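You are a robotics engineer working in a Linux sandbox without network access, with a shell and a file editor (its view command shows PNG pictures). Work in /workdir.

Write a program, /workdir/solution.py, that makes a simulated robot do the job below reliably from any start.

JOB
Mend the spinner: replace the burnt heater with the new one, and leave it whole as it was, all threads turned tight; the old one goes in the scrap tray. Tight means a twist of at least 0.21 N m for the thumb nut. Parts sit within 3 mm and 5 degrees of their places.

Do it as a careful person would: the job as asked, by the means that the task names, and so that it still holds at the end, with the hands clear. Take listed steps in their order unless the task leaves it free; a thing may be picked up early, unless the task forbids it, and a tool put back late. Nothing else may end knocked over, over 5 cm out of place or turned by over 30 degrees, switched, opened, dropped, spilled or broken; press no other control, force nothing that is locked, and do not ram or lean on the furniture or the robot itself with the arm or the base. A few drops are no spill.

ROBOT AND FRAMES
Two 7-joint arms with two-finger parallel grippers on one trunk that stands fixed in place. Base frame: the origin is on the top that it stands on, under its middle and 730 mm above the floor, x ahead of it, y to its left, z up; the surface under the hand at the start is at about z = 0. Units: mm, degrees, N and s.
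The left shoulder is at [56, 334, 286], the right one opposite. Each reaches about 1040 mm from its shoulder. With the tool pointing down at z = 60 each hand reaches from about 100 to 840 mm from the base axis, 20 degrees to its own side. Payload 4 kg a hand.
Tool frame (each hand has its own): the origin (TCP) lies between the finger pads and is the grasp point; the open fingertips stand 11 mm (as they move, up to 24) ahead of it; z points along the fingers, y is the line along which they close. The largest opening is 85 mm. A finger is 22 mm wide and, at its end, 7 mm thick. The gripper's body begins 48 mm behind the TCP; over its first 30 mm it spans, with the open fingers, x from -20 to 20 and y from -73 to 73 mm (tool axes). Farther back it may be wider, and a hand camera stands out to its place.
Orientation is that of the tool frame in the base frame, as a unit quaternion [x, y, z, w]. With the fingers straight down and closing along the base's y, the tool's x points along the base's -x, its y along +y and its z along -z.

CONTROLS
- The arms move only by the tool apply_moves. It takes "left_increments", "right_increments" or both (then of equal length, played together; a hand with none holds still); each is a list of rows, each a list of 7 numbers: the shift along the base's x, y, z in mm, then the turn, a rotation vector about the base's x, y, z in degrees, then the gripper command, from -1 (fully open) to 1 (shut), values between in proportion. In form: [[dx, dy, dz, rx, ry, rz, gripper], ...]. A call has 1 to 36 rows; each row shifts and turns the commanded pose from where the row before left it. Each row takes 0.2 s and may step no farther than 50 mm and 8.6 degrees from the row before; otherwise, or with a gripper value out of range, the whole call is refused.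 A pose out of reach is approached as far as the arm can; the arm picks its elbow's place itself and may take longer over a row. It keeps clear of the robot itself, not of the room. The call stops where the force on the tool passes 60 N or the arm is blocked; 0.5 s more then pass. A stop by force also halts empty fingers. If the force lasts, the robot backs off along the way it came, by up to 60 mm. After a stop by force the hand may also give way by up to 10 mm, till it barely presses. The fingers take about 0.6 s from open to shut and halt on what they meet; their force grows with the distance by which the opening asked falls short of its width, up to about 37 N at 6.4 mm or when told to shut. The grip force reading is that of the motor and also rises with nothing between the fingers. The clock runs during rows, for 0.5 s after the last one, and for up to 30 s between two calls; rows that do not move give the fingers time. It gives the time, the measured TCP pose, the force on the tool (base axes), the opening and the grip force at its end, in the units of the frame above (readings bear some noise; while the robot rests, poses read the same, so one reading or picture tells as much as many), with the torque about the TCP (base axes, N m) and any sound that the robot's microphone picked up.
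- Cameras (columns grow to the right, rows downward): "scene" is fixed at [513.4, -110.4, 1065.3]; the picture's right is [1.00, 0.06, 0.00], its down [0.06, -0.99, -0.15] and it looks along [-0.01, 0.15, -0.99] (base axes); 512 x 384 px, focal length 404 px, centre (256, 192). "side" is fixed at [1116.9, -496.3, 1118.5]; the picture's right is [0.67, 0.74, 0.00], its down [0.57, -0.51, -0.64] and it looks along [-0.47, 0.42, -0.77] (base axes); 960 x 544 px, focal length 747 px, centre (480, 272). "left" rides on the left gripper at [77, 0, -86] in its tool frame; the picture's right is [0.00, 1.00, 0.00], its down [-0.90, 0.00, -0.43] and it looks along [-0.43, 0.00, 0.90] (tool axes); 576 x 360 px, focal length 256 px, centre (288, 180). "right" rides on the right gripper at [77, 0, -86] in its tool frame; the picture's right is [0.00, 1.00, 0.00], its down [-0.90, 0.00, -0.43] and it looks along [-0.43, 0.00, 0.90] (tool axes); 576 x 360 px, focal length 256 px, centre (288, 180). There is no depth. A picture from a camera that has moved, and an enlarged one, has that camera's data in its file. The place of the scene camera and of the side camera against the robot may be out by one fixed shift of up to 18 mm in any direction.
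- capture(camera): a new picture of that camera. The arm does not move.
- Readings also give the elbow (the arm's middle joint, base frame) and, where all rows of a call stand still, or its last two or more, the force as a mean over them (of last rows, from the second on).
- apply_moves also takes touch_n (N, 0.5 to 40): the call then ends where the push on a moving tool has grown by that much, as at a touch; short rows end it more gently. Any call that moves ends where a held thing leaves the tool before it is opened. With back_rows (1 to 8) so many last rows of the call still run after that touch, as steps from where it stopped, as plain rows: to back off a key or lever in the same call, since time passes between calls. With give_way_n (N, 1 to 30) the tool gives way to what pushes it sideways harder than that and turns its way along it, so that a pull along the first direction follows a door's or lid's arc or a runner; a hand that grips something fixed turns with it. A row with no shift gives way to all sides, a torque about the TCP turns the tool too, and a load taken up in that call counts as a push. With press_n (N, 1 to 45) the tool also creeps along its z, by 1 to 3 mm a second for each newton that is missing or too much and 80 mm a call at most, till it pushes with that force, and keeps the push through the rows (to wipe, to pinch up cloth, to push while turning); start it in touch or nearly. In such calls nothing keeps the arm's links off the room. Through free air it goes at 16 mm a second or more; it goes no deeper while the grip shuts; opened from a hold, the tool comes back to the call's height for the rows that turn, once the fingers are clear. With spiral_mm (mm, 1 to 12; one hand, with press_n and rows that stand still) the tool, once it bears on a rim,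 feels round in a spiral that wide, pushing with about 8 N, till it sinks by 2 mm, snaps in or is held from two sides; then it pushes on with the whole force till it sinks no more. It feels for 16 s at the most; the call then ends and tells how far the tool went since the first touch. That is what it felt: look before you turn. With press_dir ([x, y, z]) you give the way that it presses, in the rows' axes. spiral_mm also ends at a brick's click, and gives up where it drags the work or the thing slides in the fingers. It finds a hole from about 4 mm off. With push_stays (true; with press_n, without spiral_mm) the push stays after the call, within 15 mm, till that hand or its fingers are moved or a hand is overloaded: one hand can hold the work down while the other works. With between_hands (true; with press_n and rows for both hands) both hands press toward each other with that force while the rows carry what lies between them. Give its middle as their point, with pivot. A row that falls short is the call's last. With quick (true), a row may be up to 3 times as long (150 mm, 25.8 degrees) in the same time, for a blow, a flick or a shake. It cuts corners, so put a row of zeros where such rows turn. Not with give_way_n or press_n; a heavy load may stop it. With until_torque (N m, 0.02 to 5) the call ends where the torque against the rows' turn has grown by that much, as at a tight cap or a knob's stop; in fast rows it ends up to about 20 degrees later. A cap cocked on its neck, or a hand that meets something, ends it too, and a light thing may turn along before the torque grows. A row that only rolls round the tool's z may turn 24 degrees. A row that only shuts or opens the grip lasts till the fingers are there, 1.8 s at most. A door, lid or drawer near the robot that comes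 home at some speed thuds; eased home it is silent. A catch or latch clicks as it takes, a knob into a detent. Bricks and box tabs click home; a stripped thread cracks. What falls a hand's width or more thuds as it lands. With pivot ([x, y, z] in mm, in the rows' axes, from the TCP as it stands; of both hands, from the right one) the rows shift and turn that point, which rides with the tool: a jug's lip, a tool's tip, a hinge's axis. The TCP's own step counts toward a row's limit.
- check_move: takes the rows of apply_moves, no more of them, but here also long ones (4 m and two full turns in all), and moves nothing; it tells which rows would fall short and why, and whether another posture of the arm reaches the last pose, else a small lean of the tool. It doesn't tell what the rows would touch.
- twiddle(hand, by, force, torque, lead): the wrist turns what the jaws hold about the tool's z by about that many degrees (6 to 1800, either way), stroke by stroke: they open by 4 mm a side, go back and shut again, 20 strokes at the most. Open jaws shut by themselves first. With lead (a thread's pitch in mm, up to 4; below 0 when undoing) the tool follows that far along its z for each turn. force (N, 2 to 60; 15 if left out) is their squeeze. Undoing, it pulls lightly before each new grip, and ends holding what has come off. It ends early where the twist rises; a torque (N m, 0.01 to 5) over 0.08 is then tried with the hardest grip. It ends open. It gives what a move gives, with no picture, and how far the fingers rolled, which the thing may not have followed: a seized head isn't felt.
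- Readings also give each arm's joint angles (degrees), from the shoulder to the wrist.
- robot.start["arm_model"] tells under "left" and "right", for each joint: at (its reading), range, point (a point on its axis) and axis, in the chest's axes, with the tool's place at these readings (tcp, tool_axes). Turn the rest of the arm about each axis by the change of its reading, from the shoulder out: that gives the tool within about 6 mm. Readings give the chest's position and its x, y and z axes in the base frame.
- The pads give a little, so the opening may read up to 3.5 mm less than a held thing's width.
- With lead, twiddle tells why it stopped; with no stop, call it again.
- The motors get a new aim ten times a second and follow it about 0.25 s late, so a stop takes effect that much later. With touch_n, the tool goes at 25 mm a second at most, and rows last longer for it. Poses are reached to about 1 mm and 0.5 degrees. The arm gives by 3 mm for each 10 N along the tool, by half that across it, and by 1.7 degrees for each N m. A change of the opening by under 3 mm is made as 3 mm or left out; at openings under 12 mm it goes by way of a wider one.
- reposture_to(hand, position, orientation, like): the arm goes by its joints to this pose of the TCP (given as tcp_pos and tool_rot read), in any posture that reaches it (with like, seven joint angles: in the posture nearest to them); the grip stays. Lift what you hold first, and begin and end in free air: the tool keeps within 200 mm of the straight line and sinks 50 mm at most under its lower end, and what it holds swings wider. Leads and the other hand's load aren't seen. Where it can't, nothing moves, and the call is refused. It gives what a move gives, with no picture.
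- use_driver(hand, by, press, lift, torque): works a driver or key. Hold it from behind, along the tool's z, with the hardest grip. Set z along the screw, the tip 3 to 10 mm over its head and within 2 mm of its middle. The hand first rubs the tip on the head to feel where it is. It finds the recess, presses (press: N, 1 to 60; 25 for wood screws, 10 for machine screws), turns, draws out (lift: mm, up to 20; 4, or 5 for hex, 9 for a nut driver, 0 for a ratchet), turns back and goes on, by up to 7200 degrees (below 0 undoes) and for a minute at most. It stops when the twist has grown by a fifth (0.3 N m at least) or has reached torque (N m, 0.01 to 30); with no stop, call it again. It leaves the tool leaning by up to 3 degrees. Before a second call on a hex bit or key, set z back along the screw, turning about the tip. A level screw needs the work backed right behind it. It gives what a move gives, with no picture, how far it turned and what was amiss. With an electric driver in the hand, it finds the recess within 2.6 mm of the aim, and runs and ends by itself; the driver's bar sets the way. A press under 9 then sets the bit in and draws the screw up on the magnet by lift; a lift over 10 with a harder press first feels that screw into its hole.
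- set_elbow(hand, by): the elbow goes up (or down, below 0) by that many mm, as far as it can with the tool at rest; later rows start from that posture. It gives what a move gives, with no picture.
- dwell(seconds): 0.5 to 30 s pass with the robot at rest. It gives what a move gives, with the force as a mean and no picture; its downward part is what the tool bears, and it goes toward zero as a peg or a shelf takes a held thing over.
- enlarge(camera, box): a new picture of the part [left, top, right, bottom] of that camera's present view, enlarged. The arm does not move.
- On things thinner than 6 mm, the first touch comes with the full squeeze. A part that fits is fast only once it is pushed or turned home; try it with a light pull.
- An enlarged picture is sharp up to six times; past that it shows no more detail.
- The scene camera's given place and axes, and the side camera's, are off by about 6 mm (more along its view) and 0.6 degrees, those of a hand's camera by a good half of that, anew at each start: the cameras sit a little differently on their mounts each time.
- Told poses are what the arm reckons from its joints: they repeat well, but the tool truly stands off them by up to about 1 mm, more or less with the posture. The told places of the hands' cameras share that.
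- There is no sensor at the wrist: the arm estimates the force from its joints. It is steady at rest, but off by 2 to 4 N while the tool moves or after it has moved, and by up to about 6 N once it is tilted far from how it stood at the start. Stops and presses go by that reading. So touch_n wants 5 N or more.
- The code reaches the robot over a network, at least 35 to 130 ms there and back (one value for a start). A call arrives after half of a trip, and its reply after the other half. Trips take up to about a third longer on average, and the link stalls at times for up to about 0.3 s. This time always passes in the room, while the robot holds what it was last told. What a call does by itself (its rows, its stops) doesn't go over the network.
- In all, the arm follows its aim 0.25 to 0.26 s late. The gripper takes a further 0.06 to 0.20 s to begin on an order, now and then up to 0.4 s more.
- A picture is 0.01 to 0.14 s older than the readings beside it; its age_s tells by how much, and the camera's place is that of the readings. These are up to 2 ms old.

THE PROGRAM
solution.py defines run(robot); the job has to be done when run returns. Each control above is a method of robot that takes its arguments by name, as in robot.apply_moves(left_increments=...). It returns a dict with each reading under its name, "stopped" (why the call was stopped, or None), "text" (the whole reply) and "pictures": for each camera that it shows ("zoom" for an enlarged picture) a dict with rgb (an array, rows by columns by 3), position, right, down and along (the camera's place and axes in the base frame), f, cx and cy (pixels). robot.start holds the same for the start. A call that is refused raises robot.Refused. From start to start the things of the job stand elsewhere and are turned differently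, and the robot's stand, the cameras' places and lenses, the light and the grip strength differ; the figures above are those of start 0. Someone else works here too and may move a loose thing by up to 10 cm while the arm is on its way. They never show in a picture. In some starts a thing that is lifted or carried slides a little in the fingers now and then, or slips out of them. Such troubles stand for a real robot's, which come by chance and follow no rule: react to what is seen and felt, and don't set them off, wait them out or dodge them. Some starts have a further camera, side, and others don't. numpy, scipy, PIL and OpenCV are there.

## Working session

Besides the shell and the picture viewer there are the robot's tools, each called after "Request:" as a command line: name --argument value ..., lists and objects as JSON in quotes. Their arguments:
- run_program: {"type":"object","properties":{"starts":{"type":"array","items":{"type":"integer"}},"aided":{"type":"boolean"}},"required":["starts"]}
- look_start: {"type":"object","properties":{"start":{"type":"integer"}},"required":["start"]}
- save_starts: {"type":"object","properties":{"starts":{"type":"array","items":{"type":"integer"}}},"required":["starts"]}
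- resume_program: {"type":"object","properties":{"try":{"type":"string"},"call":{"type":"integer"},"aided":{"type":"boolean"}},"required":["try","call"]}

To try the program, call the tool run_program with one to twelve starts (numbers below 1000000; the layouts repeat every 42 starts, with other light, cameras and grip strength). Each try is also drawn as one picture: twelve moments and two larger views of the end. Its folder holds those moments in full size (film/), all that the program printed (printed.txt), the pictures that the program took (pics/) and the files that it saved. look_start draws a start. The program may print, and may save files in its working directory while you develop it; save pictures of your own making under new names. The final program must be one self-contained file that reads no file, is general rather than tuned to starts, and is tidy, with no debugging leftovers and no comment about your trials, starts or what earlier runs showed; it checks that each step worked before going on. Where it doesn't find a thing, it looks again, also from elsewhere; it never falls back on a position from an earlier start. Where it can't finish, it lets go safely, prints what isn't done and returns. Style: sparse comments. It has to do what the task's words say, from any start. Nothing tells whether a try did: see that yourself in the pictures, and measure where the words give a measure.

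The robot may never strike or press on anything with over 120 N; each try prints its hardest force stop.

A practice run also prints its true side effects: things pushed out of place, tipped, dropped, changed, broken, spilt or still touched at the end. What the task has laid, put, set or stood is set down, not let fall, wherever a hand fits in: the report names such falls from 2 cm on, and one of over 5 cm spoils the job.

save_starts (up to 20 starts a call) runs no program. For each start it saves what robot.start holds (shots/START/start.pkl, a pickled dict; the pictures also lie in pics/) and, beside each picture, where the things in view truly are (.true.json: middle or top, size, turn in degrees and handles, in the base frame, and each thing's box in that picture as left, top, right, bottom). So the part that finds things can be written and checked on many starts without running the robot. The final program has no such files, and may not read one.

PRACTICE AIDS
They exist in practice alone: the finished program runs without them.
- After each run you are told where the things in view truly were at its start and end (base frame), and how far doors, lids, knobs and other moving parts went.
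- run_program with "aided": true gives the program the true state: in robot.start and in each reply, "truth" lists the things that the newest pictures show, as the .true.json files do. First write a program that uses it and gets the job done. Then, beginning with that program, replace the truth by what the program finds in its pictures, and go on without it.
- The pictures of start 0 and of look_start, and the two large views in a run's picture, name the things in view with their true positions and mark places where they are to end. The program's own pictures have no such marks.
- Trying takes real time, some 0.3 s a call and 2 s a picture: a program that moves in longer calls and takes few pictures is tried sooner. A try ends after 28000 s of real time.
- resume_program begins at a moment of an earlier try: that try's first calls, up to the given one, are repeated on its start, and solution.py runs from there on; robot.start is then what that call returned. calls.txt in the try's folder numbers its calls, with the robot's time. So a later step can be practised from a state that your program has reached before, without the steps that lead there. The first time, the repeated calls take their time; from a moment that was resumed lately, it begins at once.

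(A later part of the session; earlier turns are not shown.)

```bash
cd /workdir; grep -v "^t " runs/013_start0/log.txt | cut -c1-200 | head -125; echo; grep REC runs/013_start1/log.txt | cut -c1-150 | awk 'NR%2==0'
```

```text
REC open cmd 0.0 tool 0.0 nut 31.0 [465.0, -24.0, 114.0] mach 31.0 M [-0.29, 0.17, 0.02] F [1.54, 1.85, -0.03] w 41.6 0.1
t: 17.2
left_tcp_pos: [329.9, 449.8, 420.1]
left_tool_rot: [-0.001, 1.0, -0.002, 0.0]
left_contact_force: [-0.5, -1.1, 0.8]
left_mean force: [-0.59, -1.05, 0.79]
left_moment: [0.21, -0.3, -0.05]
left_gripper_width: 85.1
left_grasp_force: 0.1
left_joint angles: [-94.2, 28.2, -110.3, 86.7, 26.8, 102.3, 167.6]
left_elbow: [32.0, 521.9, 659.9]
right_tcp_pos: [465.0, -24.3, 131.4]
right_tool_rot: [0.948, 0.318, 0.0, 0.0]
right_contact_force: [1.6, 1.9, 0.0]
right_mean force: [1.54, 1.85, -0.03]
right_moment: [-0.29, 0.17, 0.02]
right_gripper_width: 41.6
right_grasp_force: 0.1
right_joint angles: [36.3, 36.7, -0.9, 88.8, 0.7, 54.5, -0.3]
right_elbow: [266.1, -185.1, 623.1]
chest position: [0.0, -0.1, 285.9]
chest axes: [[1.0, 0.0, 0.0], [0.0, 1.0, 0.0], [0.0, 0.0, 1.0]]
REC shut cmd 0.0 tool 0.0 nut 31.0 [465.0, -24.0, 114.0] mach 31.0 M [-0.27, 0.15, 0.0] F [1.33, 1.93, 0.37] w 27.5 37.1
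REC undo cmd 2.0 tool 1.7 nut 31.0 [465.0, -24.0, 114.0] mach 31.0 M [-0.33, -0.38, -0.14] F [-1.27, 2.42, 2.65] w 27.5 37.0
REC undo cmd 4.0 tool 3.8 nut 31.0 [465.0, -24.0, 114.0] mach 31.0 M [-0.38, -0.31, -0.22] F [-1.58, 2.58, 0.42] w 27.5 36.6
REC undo cmd 6.0 tool 5.9 nut 31.0 [465.0, -24.0, 114.0] mach 31.0 M [-0.23, -0.08, -0.04] F [-0.11, 1.31, 0.97] w 27.2 36.6
REC undo cmd 8.0 tool 7.6 nut 32.0 [465.0, -24.0, 114.0] mach 31.0 M [-0.51, -0.23, -0.2] F [-0.67, 2.55, 3.45] w 27.2 37.2
REC undo cmd 10.0 tool 9.6 nut 33.0 [465.0, -24.0, 114.0] mach 31.0 M [-0.12, -0.08, -0.22] F [-0.17, 1.35, 0.81] w 27.2 36.9
REC undo cmd 12.0 tool 11.3 nut 34.0 [465.0, -24.0, 114.0] mach 31.0 M [-0.48, 0.02, -0.23] F [-0.09, 3.85, 0.82] w 27.2 37.0
REC undo cmd 14.0 tool 13.5 nut 36.0 [465.0, -24.0, 114.0] mach 31.0 M [-0.26, -0.1, -0.22] F [-0.02, 1.63, 0.46] w 27.2 37.2
REC undo cmd 16.0 tool 15.5 nut 38.0 [465.0, -24.0, 114.0] mach 31.0 M [-0.35, 0.04, -0.21] F [0.77, 2.76, -1.14] w 27.2 36.6
REC undo cmd 18.0 tool 17.5 nut 40.0 [465.0, -24.0, 114.0] mach 31.0 M [0.02, -0.07, -0.18] F [-0.07, 0.68, 0.92] w 27.2 37.0
REC undo cmd 20.0 tool 19.6 nut 42.0 [465.0, -24.0, 114.0] mach 31.0 M [0.03, 0.23, -0.21] F [2.56, -0.11, 0.09] w 27.2 36.4
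REC undo cmd 22.0 tool 21.6 nut 44.0 [465.0, -24.0, 114.0] mach 31.0 M [-0.27, 0.24, -0.16] F [2.33, 1.41, 1.31] w 27.2 36.8
REC undo cmd 24.0 tool 23.7 nut 46.0 [465.0, -24.0, 114.0] mach 31.0 M [-0.1, 0.19, -0.2] F [2.15, 1.24, 1.5] w 27.2 36.9
REC undo cmd 30.0 tool 29.8 nut 52.0 [465.0, -24.0, 114.0] mach 31.0 M [-0.32, -0.16, -0.19] F [-1.55, 2.47, 4.77] w 27.2 36.5
REC undo cmd 36.0 tool 35.9 nut 58.0 [465.0, -24.0, 114.0] mach 31.0 M [-0.1, -0.06, -0.16] F [-0.84, 0.22, 2.0] w 27.2 36.4
REC undo cmd 42.0 tool 42.1 nut 64.0 [465.0, -24.0, 114.0] mach 31.0 M [-0.21, -0.31, -0.09] F [-1.39, 0.07, 3.3] w 27.2 36.6
REC undo cmd 48.0 tool 48.1 nut 70.0 [465.0, -24.0, 114.0] mach 31.0 M [0.03, -0.18, -0.03] F [-1.26, -0.49, 4.31] w 27.2 37.0
REC undo cmd 54.0 tool 54.1 nut 76.0 [465.0, -24.0, 114.0] mach 31.0 M [-0.53, -0.01, -0.03] F [-0.4, 1.64, 4.23] w 27.2 36.7
REC undo cmd 60.0 tool 59.9 nut 82.0 [465.0, -24.0, 114.0] mach 31.0 M [-0.33, 0.09, 0.03] F [0.46, 1.83, 2.07] w 27.2 37.0
REC undo cmd 66.0 tool 66.0 nut 88.0 [465.0, -24.0, 114.0] mach 31.0 M [-0.2, -0.06, -0.02] F [-0.14, 0.53, 2.92] w 27.2 36.2
REC undo cmd 72.0 tool 72.1 nut 94.0 [465.0, -24.0, 114.0] mach 31.0 M [-0.16, -0.02, 0.11] F [-0.5, 1.85, 3.78] w 27.2 36.8
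REC undo cmd 78.0 tool 78.0 nut 100.0 [465.0, -24.0, 114.0] mach 31.0 M [-0.36, -0.14, 0.08] F [-0.51, 2.49, 3.34] w 27.2 37.0
REC undo cmd 84.0 tool 83.9 nut 106.0 [465.0, -24.0, 114.0] mach 31.0 M [-0.23, -0.08, 0.02] F [-0.17, 1.02, 3.38] w 27.2 36.5
REC undo cmd 90.0 tool 90.0 nut 112.0 [465.0, -24.0, 114.0] mach 31.0 M [-0.66, -0.29, -0.06] F [-1.72, 3.43, 2.33] w 27.2 36.5
REC undo cmd 96.0 tool 95.9 nut 118.0 [465.0, -24.0, 114.0] mach 31.0 M [-0.3, -0.01, 0.03] F [0.14, 1.79, 2.72] w 26.8 37.1
REC do cmd 90.0 tool 90.1 nut 112.0 [465.0, -24.0, 114.0] mach 31.0 M [-0.12, -0.07, 0.06] F [0.45, 0.36, 4.23] w 26.8 36.7
REC do cmd 84.0 tool 84.0 nut 106.0 [465.0, -24.0, 114.0] mach 31.0 M [-0.38, -0.32, 0.07] F [-1.48, 2.58, 3.3] w 26.8 36.3
REC do cmd 78.0 tool 78.2 nut 101.0 [465.0, -24.0, 114.0] mach 31.0 M [-0.36, -0.19, 0.04] F [-0.72, 1.73, 4.05] w 26.8 36.1
REC do cmd 72.0 tool 72.1 nut 94.0 [465.0, -24.0, 114.0] mach 31.0 M [-0.28, -0.15, 0.0] F [-0.97, 1.78, 2.2] w 26.8 37.1
REC do cmd 66.0 tool 66.2 nut 89.0 [465.0, -24.0, 114.0] mach 31.0 M [-0.19, 0.21, 0.02] F [1.46, 0.35, 3.04] w 26.8 36.8
REC do cmd 60.0 tool 60.1 nut 82.0 [465.0, -24.0, 114.0] mach 31.0 M [-0.34, -0.13, 0.16] F [-1.13, 0.83, 3.68] w 27.2 37.0
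REC do cmd 54.0 tool 54.1 nut 76.0 [465.0, -24.0, 114.0] mach 31.0 M [-0.55, -0.22, 0.01] F [-1.31, 2.74, 3.48] w 27.2 36.3
REC do cmd 48.0 tool 48.1 nut 71.0 [465.0, -24.0, 114.0] mach 31.0 M [-0.13, -0.22, -0.06] F [-1.39, 0.72, 3.52] w 27.2 36.9
REC do cmd 45.0 tool 45.1 nut 67.0 [465.0, -24.0, 114.0] mach 31.0 M [-0.36, -0.21, 0.02] F [-0.81, 1.1, 3.23] w 27.2 37.1
REC do cmd 42.0 tool 42.4 nut 65.0 [465.0, -24.0, 114.0] mach 31.0 M [-0.28, 0.0, 0.07] F [-0.22, 1.24, 2.57] w 27.2 36.7
REC do cmd 39.0 tool 39.3 nut 62.0 [465.0, -24.0, 114.0] mach 31.0 M [-0.56, -0.05, -0.1] F [-0.37, 3.37, 4.03] w 27.2 37.1
REC do cmd 36.0 tool 36.1 nut 58.0 [465.0, -24.0, 114.0] mach 31.0 M [-0.22, 0.0, 0.15] F [-0.42, 1.1, 2.77] w 27.2 36.8
REC do cmd 33.0 tool 33.3 nut 56.0 [465.0, -24.0, 114.0] mach 31.0 M [-0.32, 0.17, 0.16] F [1.56, 2.47, 1.2] w 27.2 36.8
REC do cmd 30.0 tool 30.1 nut 52.0 [465.0, -24.0, 114.0] mach 31.0 M [-0.2, -0.02, 0.03] F [0.58, 1.13, 0.55] w 27.2 37.1
REC do cmd 27.0 tool 27.4 nut 50.0 [465.0, -24.0, 114.0] mach 31.0 M [-0.42, 0.06, 0.1] F [-0.07, 1.75, 0.64] w 27.2 36.8
REC do cmd 24.0 tool 24.4 nut 47.0 [465.0, -24.0, 114.0] mach 31.0 M [-0.51, -0.11, 0.2] F [-0.11, 2.74, -0.85] w 27.2 36.9
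REC do cmd 21.0 tool 21.3 nut 44.0 [465.0, -24.0, 114.0] mach 31.0 M [-0.35, 0.05, 0.12] F [0.73, 1.21, 0.79] w 27.2 36.6
REC do cmd 18.0 tool 18.4 nut 41.0 [465.0, -24.0, 114.0] mach 31.0 M [-0.29, 0.08, 0.12] F [0.75, 0.88, 0.29] w 27.2 37.0
REC do cmd 15.0 tool 15.5 nut 38.0 [465.0, -24.0, 114.0] mach 31.0 M [-0.29, -0.05, 0.33] F [-0.22, 2.61, -0.15] w 27.2 36.7
REC do cmd 12.0 tool 12.3 nut 35.0 [465.0, -24.0, 114.0] mach 31.0 M [-0.28, -0.07, 0.16] F [0.73, 1.69, 0.93] w 27.2 37.0
REC do cmd 9.0 tool 9.6 nut 32.0 [465.0, -24.0, 114.0] mach 31.0 M [-0.08, 0.02, 0.34] F [0.87, 0.24, 0.23] w 27.2 37.1
REC do cmd 6.0 tool 7.0 nut 31.0 [465.0, -24.0, 114.0] mach 31.0 M [-0.18, -0.15, 0.53] F [0.57, 1.26, -0.68] w 27.2 36.5
REC do cmd 3.0 tool 3.8 nut 31.0 [465.0, -24.0, 114.0] mach 31.0 M [-0.28, 0.0, 0.53] F [1.26, 1.51, 0.11] w 27.5 36.9
REC do cmd 0.0 tool 0.8 nut 31.0 [465.0, -24.0, 114.0] mach 31.0 M [-0.1, -0.25, 0.33] F [-1.34, 1.07, 0.12] w 27.5 36.3
REC do cmd -3.0 tool -2.2 nut 31.0 [465.0, -24.0, 114.0] mach 31.0 M [-0.36, -0.28, 0.37] F [-0.01, 2.3, 0.47] w 28.1 37.0
REC do cmd -6.0 tool -5.6 nut 31.0 [465.0, -24.0, 114.0] mach 31.0 M [-0.34, -0.21, 0.35] F [0.34, 1.12, -0.51] w 28.1 36.8
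REC do cmd -9.0 tool -8.7 nut 31.0 [465.0, -24.0, 114.0] mach 31.0 M [-0.29, 0.13, 0.18] F [1.59, 1.91, 1.3] w 28.1 36.6
REC do cmd -12.0 tool -11.9 nut 31.0 [465.0, -24.0, 114.0] mach 31.0 M [-0.25, 0.1, 0.27] F [0.93, 2.27, -0.09] w 27.5 36.5
REC do cmd -15.0 tool -14.7 nut 31.0 [465.0, -24.0, 114.0] mach 31.0 M [-0.19, -0.31, 0.03] F [-0.74, 0.71, -0.21] w 27.5 37.1
REC do cmd -18.0 tool -17.7 nut 31.0 [465.0, -24.0, 114.0] mach 31.0 M [-0.1, -0.07, 0.13] F [0.42, 0.05, 0.53] w 27.2 36.6
REC do cmd -21.0 tool -20.3 nut 31.0 [465.0, -24.0, 114.0] mach 31.0 M [-0.26, 0.06, 0.24] F [0.81, 1.51, 0.33] w 27.2 36.5
REC do cmd -24.0 tool -23.4 nut 31.0 [465.0, -24.0, 114.0] mach 31.0 M [-0.34, 0.03, 0.44] F [0.71, 1.34, -0.81] w 27.2 36.8
REC do cmd -27.0 tool -26.2 nut 31.0 [465.0, -24.0, 114.0] mach 31.0 M [-0.14, -0.32, 0.44] F [-1.48, 1.02, -0.88] w 27.5 37.0
REC do cmd -30.0 tool -29.3 nut 31.0 [465.0, -24.0, 114.0] mach 31.0 M [-0.19, -0.26, 0.39] F [1.85, 1.07, -0.82] w 27.5 36.4
REC do cmd -33.0 tool -32.4 nut 31.0 [465.0, -24.0, 114.0] mach 31.0 M [-0.2, 0.07, 0.37] F [0.75, 0.35, -0.92] w 28.1 36.9
REC do cmd -36.0 tool -35.2 nut 31.0 [465.0, -24.0, 114.0] mach 31.0 M [-0.29, 0.02, 0.4] F [1.37, 2.36, 1.01] w 28.1 37.0
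REC do cmd -39.0 tool -38.8 nut 31.0 [465.0, -24.0, 114.0] mach 31.0 M [-0.24, 0.05, 0.22] F [0.99, 1.57, -1.28] w 28.1 36.1
REC do cmd -42.0 tool -41.7 nut 31.0 [465.0, -24.0, 114.0] mach 31.0 M [-0.21, -0.4, 0.09] F [-0.8, 0.85, 0.49] w 27.5 36.9
REC do cmd -45.0 tool -44.9 nut 31.0 [465.0, -24.0, 114.0] mach 31.0 M [-0.23, -0.06, 0.07] F [0.48, 1.22, 0.15] w 27.5 36.7
REC do cmd -48.0 tool -47.7 nut 31.0 [465.0, -24.0, 114.0] mach 31.0 M [-0.09, -0.15, -0.02] F [-0.13, 0.55, 1.67] w 27.2 36.9
REC do cmd -51.0 tool -50.3 nut 31.0 [465.0, -24.0, 114.0] mach 31.0 M [-0.24, -0.29, 0.36] F [-0.77, 1.44, -0.03] w 27.2 37.0
REC do cmd -54.0 tool -53.1 nut 31.0 [465.0, -24.0, 114.0] mach 31.0 M [-0.25, -0.01, 0.55] F [1.19, 1.1, 0.16] w 27.2 36.4
REC do cmd -57.0 tool -56.3 nut 31.0 [465.0, -24.0, 114.0] mach 31.0 M [-0.01, 0.09, 0.52] F [1.66, -0.06, -0.41] w 27.5 36.9
REC do cmd -60.0 tool -59.3 nut 31.0 [465.0, -24.0, 114.0] mach 31.0 M [-0.27, -0.09, 0.41] F [0.75, 0.95, 0.91] w 27.5 37.0
REC do cmd -63.0 tool -62.3 nut 31.0 [465.0, -24.0, 114.0] mach 31.0 M [0.05, -0.32, 0.3] F [-1.18, -0.1, 1.36] w 28.1 36.5
REC do cmd -66.0 tool -65.5 nut 31.0 [465.0, -24.0, 114.0] mach 31.0 M [-0.17, -0.03, 0.32] F [0.58, 1.42, 1.24] w 28.1 36.8
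REC do cmd -69.0 tool -68.5 nut 31.0 [465.0, -24.0, 114.0] mach 31.0 M [-0.26, -0.01, 0.11] F [0.8, 1.53, -1.18] w 28.1 37.4
REC do cmd -72.0 tool -71.5 nut 31.0 [465.0, -24.0, 114.0] mach 31.0 M [-0.26, -0.38, 0.26] F [-1.11, 1.75, -0.4] w 27.5 37.0
REC do cmd -75.0 tool -74.5 nut 31.0 [465.0, -24.0, 114.0] mach 31.0 M [-0.6, -0.22, 0.14] F [-0.56, 6.02, 1.64] w 27.5 36.8
REC do cmd -78.0 tool -77.7 nut 31.0 [465.0, -24.0, 114.0] mach 31.0 M [-0.34, 0.01, 0.07] F [1.23, 1.7, -0.09] w 27.2 36.7
REC do cmd -81.0 tool -80.5 nut 31.0 [465.0, -24.0, 114.0] mach 31.0 M [-0.3, -0.35, 0.23] F [-1.05, 2.55, 1.2] w 27.2 36.9
REC do cmd -84.0 tool -83.0 nut 31.0 [465.0, -24.0, 114.0] mach 31.0 M [-0.24, -0.37, 0.4] F [-1.38, 1.48, 0.0] w 27.2 37.1
REC do cmd -87.0 tool -86.0 nut 31.0 [465.0, -24.0, 114.0] mach 31.0 M [-0.39, 0.05, 0.46] F [1.38, 4.66, 0.59] w 27.5 36.6
REC do cmd -90.0 tool -89.2 nut 31.0 [465.0, -24.0, 114.0] mach 31.0 M [-0.17, -0.18, 0.31] F [-0.28, 0.52, 0.05] w 27.5 37.0
REC do cmd -93.0 tool -92.5 nut 31.0 [465.0, -24.0, 114.0] mach 31.0 M [-0.4, -0.07, 0.22] F [-0.41, 3.41, 0.88] w 28.1 36.7
REC do cmd -96.0 tool -95.5 nut 31.0 [465.0, -24.0, 114.0] mach 31.0 M [-0.34, -0.12, 0.21] F [-0.26, 2.69, 0.37] w 28.1 36.7
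REC do cmd -99.0 tool -98.5 nut 31.0 [465.0, -24.0, 114.0] mach 31.0 M [-0.35, -0.07, 0.29] F [0.38, 1.22, 1.88] w 28.1 36.8
REC do cmd -102.0 tool -101.7 nut 31.0 [465.0, -24.0, 114.0] mach 31.0 M [-0.33, -0.05, 0.19] F [0.78, 4.68, 0.69] w 27.5 36.9
REC do cmd -105.0 tool -104.6 nut 31.0 [465.0, -24.0, 114.0] mach 31.0 M [-0.15, -0.08, 0.12] F [0.36, 1.17, 0.53] w 27.5 36.6
REC do cmd -108.0 tool -107.7 nut 31.0 [465.0, -24.0, 114.0] mach 31.0 M [-0.27, -0.28, 0.03] F [-1.2, 2.03, 0.56] w 27.2 36.7
REC do cmd -111.0 tool -110.2 nut 31.0 [465.0, -24.0, 114.0] mach 31.0 M [-0.37, -0.2, 0.24] F [-0.5, 2.72, 1.55] w 27.2 36.9
REC do cmd -114.0 tool -113.3 nut 31.0 [465.0, -24.0, 114.0] mach 31.0 M [-0.57, 0.09, 0.47] F [1.12, 3.98, -0.24] w 27.2 36.8
REC do cmd -117.0 tool -116.2 nut 31.0 [465.0, -24.0, 114.0] mach 31.0 M [-0.27, -0.16, 0.38] F [-0.15, 2.94, 0.83] w 27.5 36.9
REC do cmd -120.0 tool -119.0 nut 31.0 [465.0, -24.0, 114.0] mach 31.0 M [-0.48, 0.0, 0.41] F [0.36, 2.12, -0.36] w 27.5 36.6
REC do cmd -123.0 tool -122.3 nut 31.0 [465.0, -24.0, 114.0] mach 31.0 M [-0.29, -0.17, 0.38] F [-0.01, 2.93, -0.38] w 28.1 35.9
REC do cmd -126.0 tool -125.5 nut 31.0 [465.0, -24.0, 114.0] mach 31.0 M [-0.24, 0.11, 0.36] F [1.05, 0.38, -0.24] w 28.1 36.8
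REC do cmd -129.0 tool -128.7 nut 31.0 [465.0, -24.0, 114.0] mach 31.0 M [-0.35, -0.08, 0.29] F [1.22, 2.35, 0.44] w 28.1 37.1
REC do cmd -132.0 tool -131.5 nut 31.0 [465.0, -24.0, 114.0] mach 31.0 M [-0.31, -0.13, 0.14] F [0.04, 2.14, 0.29] w 27.5 37.0
REC do cmd -135.0 tool -134.9 nut 31.0 [465.0, -24.0, 114.0] mach 31.0 M [-0.11, 0.09, 0.17] F [1.62, 0.74, 1.05] w 27.5 37.2
REC do cmd -138.0 tool -137.9 nut 31.0 [465.0, -24.0, 114.0] mach 31.0 M [-0.49, -0.02, 0.14] F [0.2, 1.7, 0.77] w 27.2 37.5
REC open cmd -138.0 tool -137.9 nut 31.0 [465.0, -24.0, 114.0] mach 31.0 M [-0.43, -0.02, 0.04] F [0.21, 2.45, 0.49] w 50.4 0.1

REC shut cmd 0.0 tool 0.1 nut -22.0 [443.0, 4.0, 114.0] mach -22.0 M [0.21, 0.09, 0.05] F [-1.52, 0.27, 1.19] w 27.9 48.0
REC undo cmd 4.0 tool 3.7 nut -22.0 [443.0, 4.0, 114.0] mach -22.0 M [0.08, 0.14, -0.18] F [-0.81, -0.9, -0.61] w 27.5 47.7
REC undo cmd 8.0 tool 7.8 nut -22.0 [443.0, 4.0, 114.0] mach -22.0 M [-0.13, 0.24, -0.13] F [0.33, -0.15, -1.56] w 27.2 47.8
REC undo cmd 12.0 tool 11.3 nut -22.0 [443.0, 4.0, 114.0] mach -22.0 M [0.0, 0.17, -0.21] F [0.69, 0.33, -0.42] w 27.2 48.1
REC undo cmd 16.0 tool 15.5 nut -18.0 [443.0, 4.0, 114.0] mach -22.0 M [0.22, 0.35, -0.14] F [0.78, -1.15, -0.08] w 26.9 47.6
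REC undo cmd 20.0 tool 19.2 nut -15.0 [443.0, 4.0, 114.0] mach -22.0 M [-0.06, 0.05, -0.16] F [-0.88, 0.76, 0.91] w 26.9 47.2
REC undo cmd 24.0 tool 23.4 nut -11.0 [443.0, 4.0, 114.0] mach -22.0 M [0.02, 0.15, -0.18] F [-0.84, -0.97, -2.05] w 26.9 47.7
REC undo cmd 36.0 tool 35.8 nut 2.0 [443.0, 4.0, 114.0] mach -22.0 M [0.11, 0.3, -0.03] F [0.13, -1.25, -0.91] w 26.9 48.0
REC undo cmd 48.0 tool 47.8 nut 14.0 [443.0, 4.0, 114.0] mach -22.0 M [0.25, 0.36, -0.21] F [0.54, -1.01, -0.72] w 26.9 47.8
REC undo cmd 60.0 tool 59.8 nut 26.0 [443.0, 4.0, 114.0] mach -22.0 M [0.13, 0.23, -0.26] F [0.53, -1.14, -0.01] w 26.9 48.0
REC undo cmd 72.0 tool 72.0 nut 38.0 [443.0, 4.0, 114.0] mach -22.0 M [0.02, 0.21, -0.09] F [0.34, 0.3, 0.7] w 26.9 47.7
REC undo cmd 84.0 tool 83.8 nut 50.0 [443.0, 4.0, 114.0] mach -22.0 M [0.24, 0.19, -0.07] F [2.02, 0.9, -0.7] w 26.9 47.7
REC undo cmd 96.0 tool 95.7 nut 62.0 [443.0, 4.0, 114.0] mach -22.0 M [0.1, 0.19, -0.17] F [2.79, 0.92, -1.04] w 26.9 47.9
REC do cmd 84.0 tool 84.0 nut 50.0 [443.0, 4.0, 114.0] mach -22.0 M [-0.16, 0.3, -0.03] F [2.36, 1.39, 1.09] w 26.9 47.4
REC do cmd 72.0 tool 71.8 nut 38.0 [443.0, 4.0, 114.0] mach -22.0 M [0.1, 0.09, 0.21] F [-0.18, -0.21, -0.91] w 26.9 47.7
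REC do cmd 60.0 tool 60.0 nut 26.0 [443.0, 4.0, 114.0] mach -22.0 M [-0.03, 0.12, -0.05] F [-0.12, -0.45, -0.35] w 26.9 47.9
REC do cmd 48.0 tool 48.0 nut 14.0 [443.0, 4.0, 114.0] mach -22.0 M [0.14, 0.26, 0.05] F [-0.17, -0.21, -0.48] w 26.9 47.6
REC do cmd 42.0 tool 41.9 nut 8.0 [443.0, 4.0, 114.0] mach -22.0 M [0.17, -0.01, 0.0] F [-0.73, -1.19, -0.79] w 26.9 47.9
REC do cmd 36.0 tool 36.2 nut 2.0 [443.0, 4.0, 114.0] mach -22.0 M [0.33, 0.32, 0.02] F [0.27, -2.11, -0.59] w 26.9 48.0
REC do cmd 30.0 tool 29.9 nut -4.0 [443.0, 4.0, 114.0] mach -22.0 M [0.01, 0.22, 0.1] F [-0.14, 0.35, -0.78] w 26.9 47.8
REC do cmd 24.0 tool 24.2 nut -10.0 [443.0, 4.0, 114.0] mach -22.0 M [0.14, 0.29, 0.04] F [-0.15, -1.41, -0.22] w 26.9 48.1
REC do cmd 18.0 tool 18.2 nut -16.0 [443.0, 4.0, 114.0] mach -22.0 M [-0.03, 0.38, 0.2] F [0.79, 0.45, -1.74] w 26.9 48.3
REC do cmd 12.0 tool 12.4 nut -21.0 [443.0, 4.0, 114.0] mach -22.0 M [0.23, 0.06, 0.26] F [-1.15, -1.88, -0.11] w 26.9 48.5
REC do cmd 6.0 tool 6.9 nut -22.0 [443.0, 4.0, 114.0] mach -22.0 M [0.17, 0.41, 0.63] F [1.34, -0.15, -0.85] w 27.5 47.7
REC do cmd 0.0 tool 0.7 nut -22.0 [443.0, 4.0, 114.0] mach -22.0 M [0.14, 0.12, 0.41] F [0.07, -0.64, -0.54] w 27.9 47.3
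REC do cmd -6.0 tool -5.7 nut -22.0 [443.0, 4.0, 114.0] mach -22.0 M [0.17, 0.23, 0.14] F [0.21, -0.69, -1.35] w 27.9 48.0
REC do cmd -12.0 tool -12.0 nut -22.0 [443.0, 4.0, 114.0] mach -22.0 M [0.22, 0.36, 0.15] F [-0.24, -0.42, -0.69] w 27.5 47.7
REC do cmd -18.0 tool -17.8 nut -22.0 [443.0, 4.0, 114.0] mach -22.0 M [0.17, 0.37, 0.21] F [-0.32, 1.71, -1.63] w 27.2 47.4
REC do cmd -24.0 tool -22.9 nut -22.0 [443.0, 4.0, 114.0] mach -22.0 M [0.21, 0.44, 0.48] F [-1.23, -0.08, -1.21] w 27.5 48.1
REC do cmd -30.0 tool -29.5 nut -22.0 [443.0, 4.0, 114.0] mach -22.0 M [0.18, 0.03, 0.23] F [-0.75, 1.59, -0.57] w 27.9 47.9
REC do cmd -36.0 tool -35.9 nut -22.0 [443.0, 4.0, 114.0] mach -22.0 M [0.14, 0.2, 0.21] F [-1.53, 2.24, 0.43] w 27.9 47.0
REC do cmd -42.0 tool -42.4 nut -22.0 [443.0, 4.0, 114.0] mach -22.0 M [0.29, 0.28, 0.01] F [1.5, 1.89, -0.61] w 27.5 47.7
REC do cmd -48.0 tool -47.9 nut -22.0 [443.0, 4.0, 114.0] mach -22.0 M [-0.15, 0.29, 0.23] F [-0.99, 3.4, -0.53] w 27.2 47.9
REC do cmd -54.0 tool -52.9 nut -22.0 [443.0, 4.0, 114.0] mach -22.0 M [0.06, 0.22, 0.39] F [-0.34, 2.6, -0.71] w 27.5 47.9
REC do cmd -60.0 tool -59.1 nut -22.0 [443.0, 4.0, 114.0] mach -22.0 M [0.1, 0.21, 0.37] F [0.12, 1.77, -0.71] w 27.9 47.6
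REC do cmd -66.0 tool -65.5 nut -22.0 [443.0, 4.0, 114.0] mach -22.0 M [0.11, 0.35, 0.19] F [1.18, 0.57, -0.32] w 27.9 47.4
REC do cmd -72.0 tool -71.9 nut -22.0 [443.0, 4.0, 114.0] mach -22.0 M [0.39, 0.3, 0.04] F [2.77, 0.43, -0.81] w 27.5 48.3
REC do cmd -78.0 tool -77.9 nut -22.0 [443.0, 4.0, 114.0] mach -22.0 M [0.38, 0.2, 0.08] F [2.32, 1.07, -0.73] w 27.2 47.7
REC do cmd -84.0 tool -83.0 nut -22.0 [443.0, 4.0, 114.0] mach -22.0 M [0.22, 0.33, 0.51] F [-0.17, 1.34, -1.11] w 27.5 48.3
REC do cmd -90.0 tool -89.4 nut -22.0 [443.0, 4.0, 114.0] mach -22.0 M [0.2, 0.57, 0.46] F [1.52, -0.75, 0.12] w 27.9 47.9
REC do cmd -96.0 tool -95.6 nut -22.0 [443.0, 4.0, 114.0] mach -22.0 M [0.19, 0.21, 0.2] F [0.08, -0.88, -1.5] w 27.9 47.7
REC do cmd -102.0 tool -102.0 nut -22.0 [443.0, 4.0, 114.0] mach -22.0 M [0.25, 0.3, 0.07] F [0.45, -0.73, 0.17] w 27.5 47.9
REC do cmd -108.0 tool -107.7 nut -22.0 [443.0, 4.0, 114.0] mach -22.0 M [0.01, -0.01, 0.23] F [-0.15, -0.51, -0.59] w 27.2 47.4
REC do cmd -114.0 tool -113.0 nut -23.0 [443.0, 4.0, 114.0] mach -22.0 M [-0.11, -0.08, 0.56] F [-1.2, -0.19, -0.32] w 27.5 47.9
REC do cmd -120.0 tool -119.5 nut -23.0 [443.0, 4.0, 114.0] mach -22.0 M [0.09, 0.23, 0.27] F [-0.08, 2.06, -1.19] w 27.9 47.7
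REC do cmd -126.0 tool -125.5 nut -23.0 [443.0, 4.0, 114.0] mach -22.0 M [-0.04, 0.38, 0.26] F [1.49, 0.35, -0.4] w 27.9 48.4
REC do cmd -132.0 tool -131.9 nut -22.0 [443.0, 4.0, 114.0] mach -22.0 M [0.07, 0.18, 0.05] F [0.05, 0.42, -1.08] w 27.5 47.7
REC do cmd -138.0 tool -137.7 nut -23.0 [443.0, 4.0, 114.0] mach -22.0 M [-0.03, 0.08, 0.36] F [0.56, -0.43, 0.19] w 27.2 48.0
```

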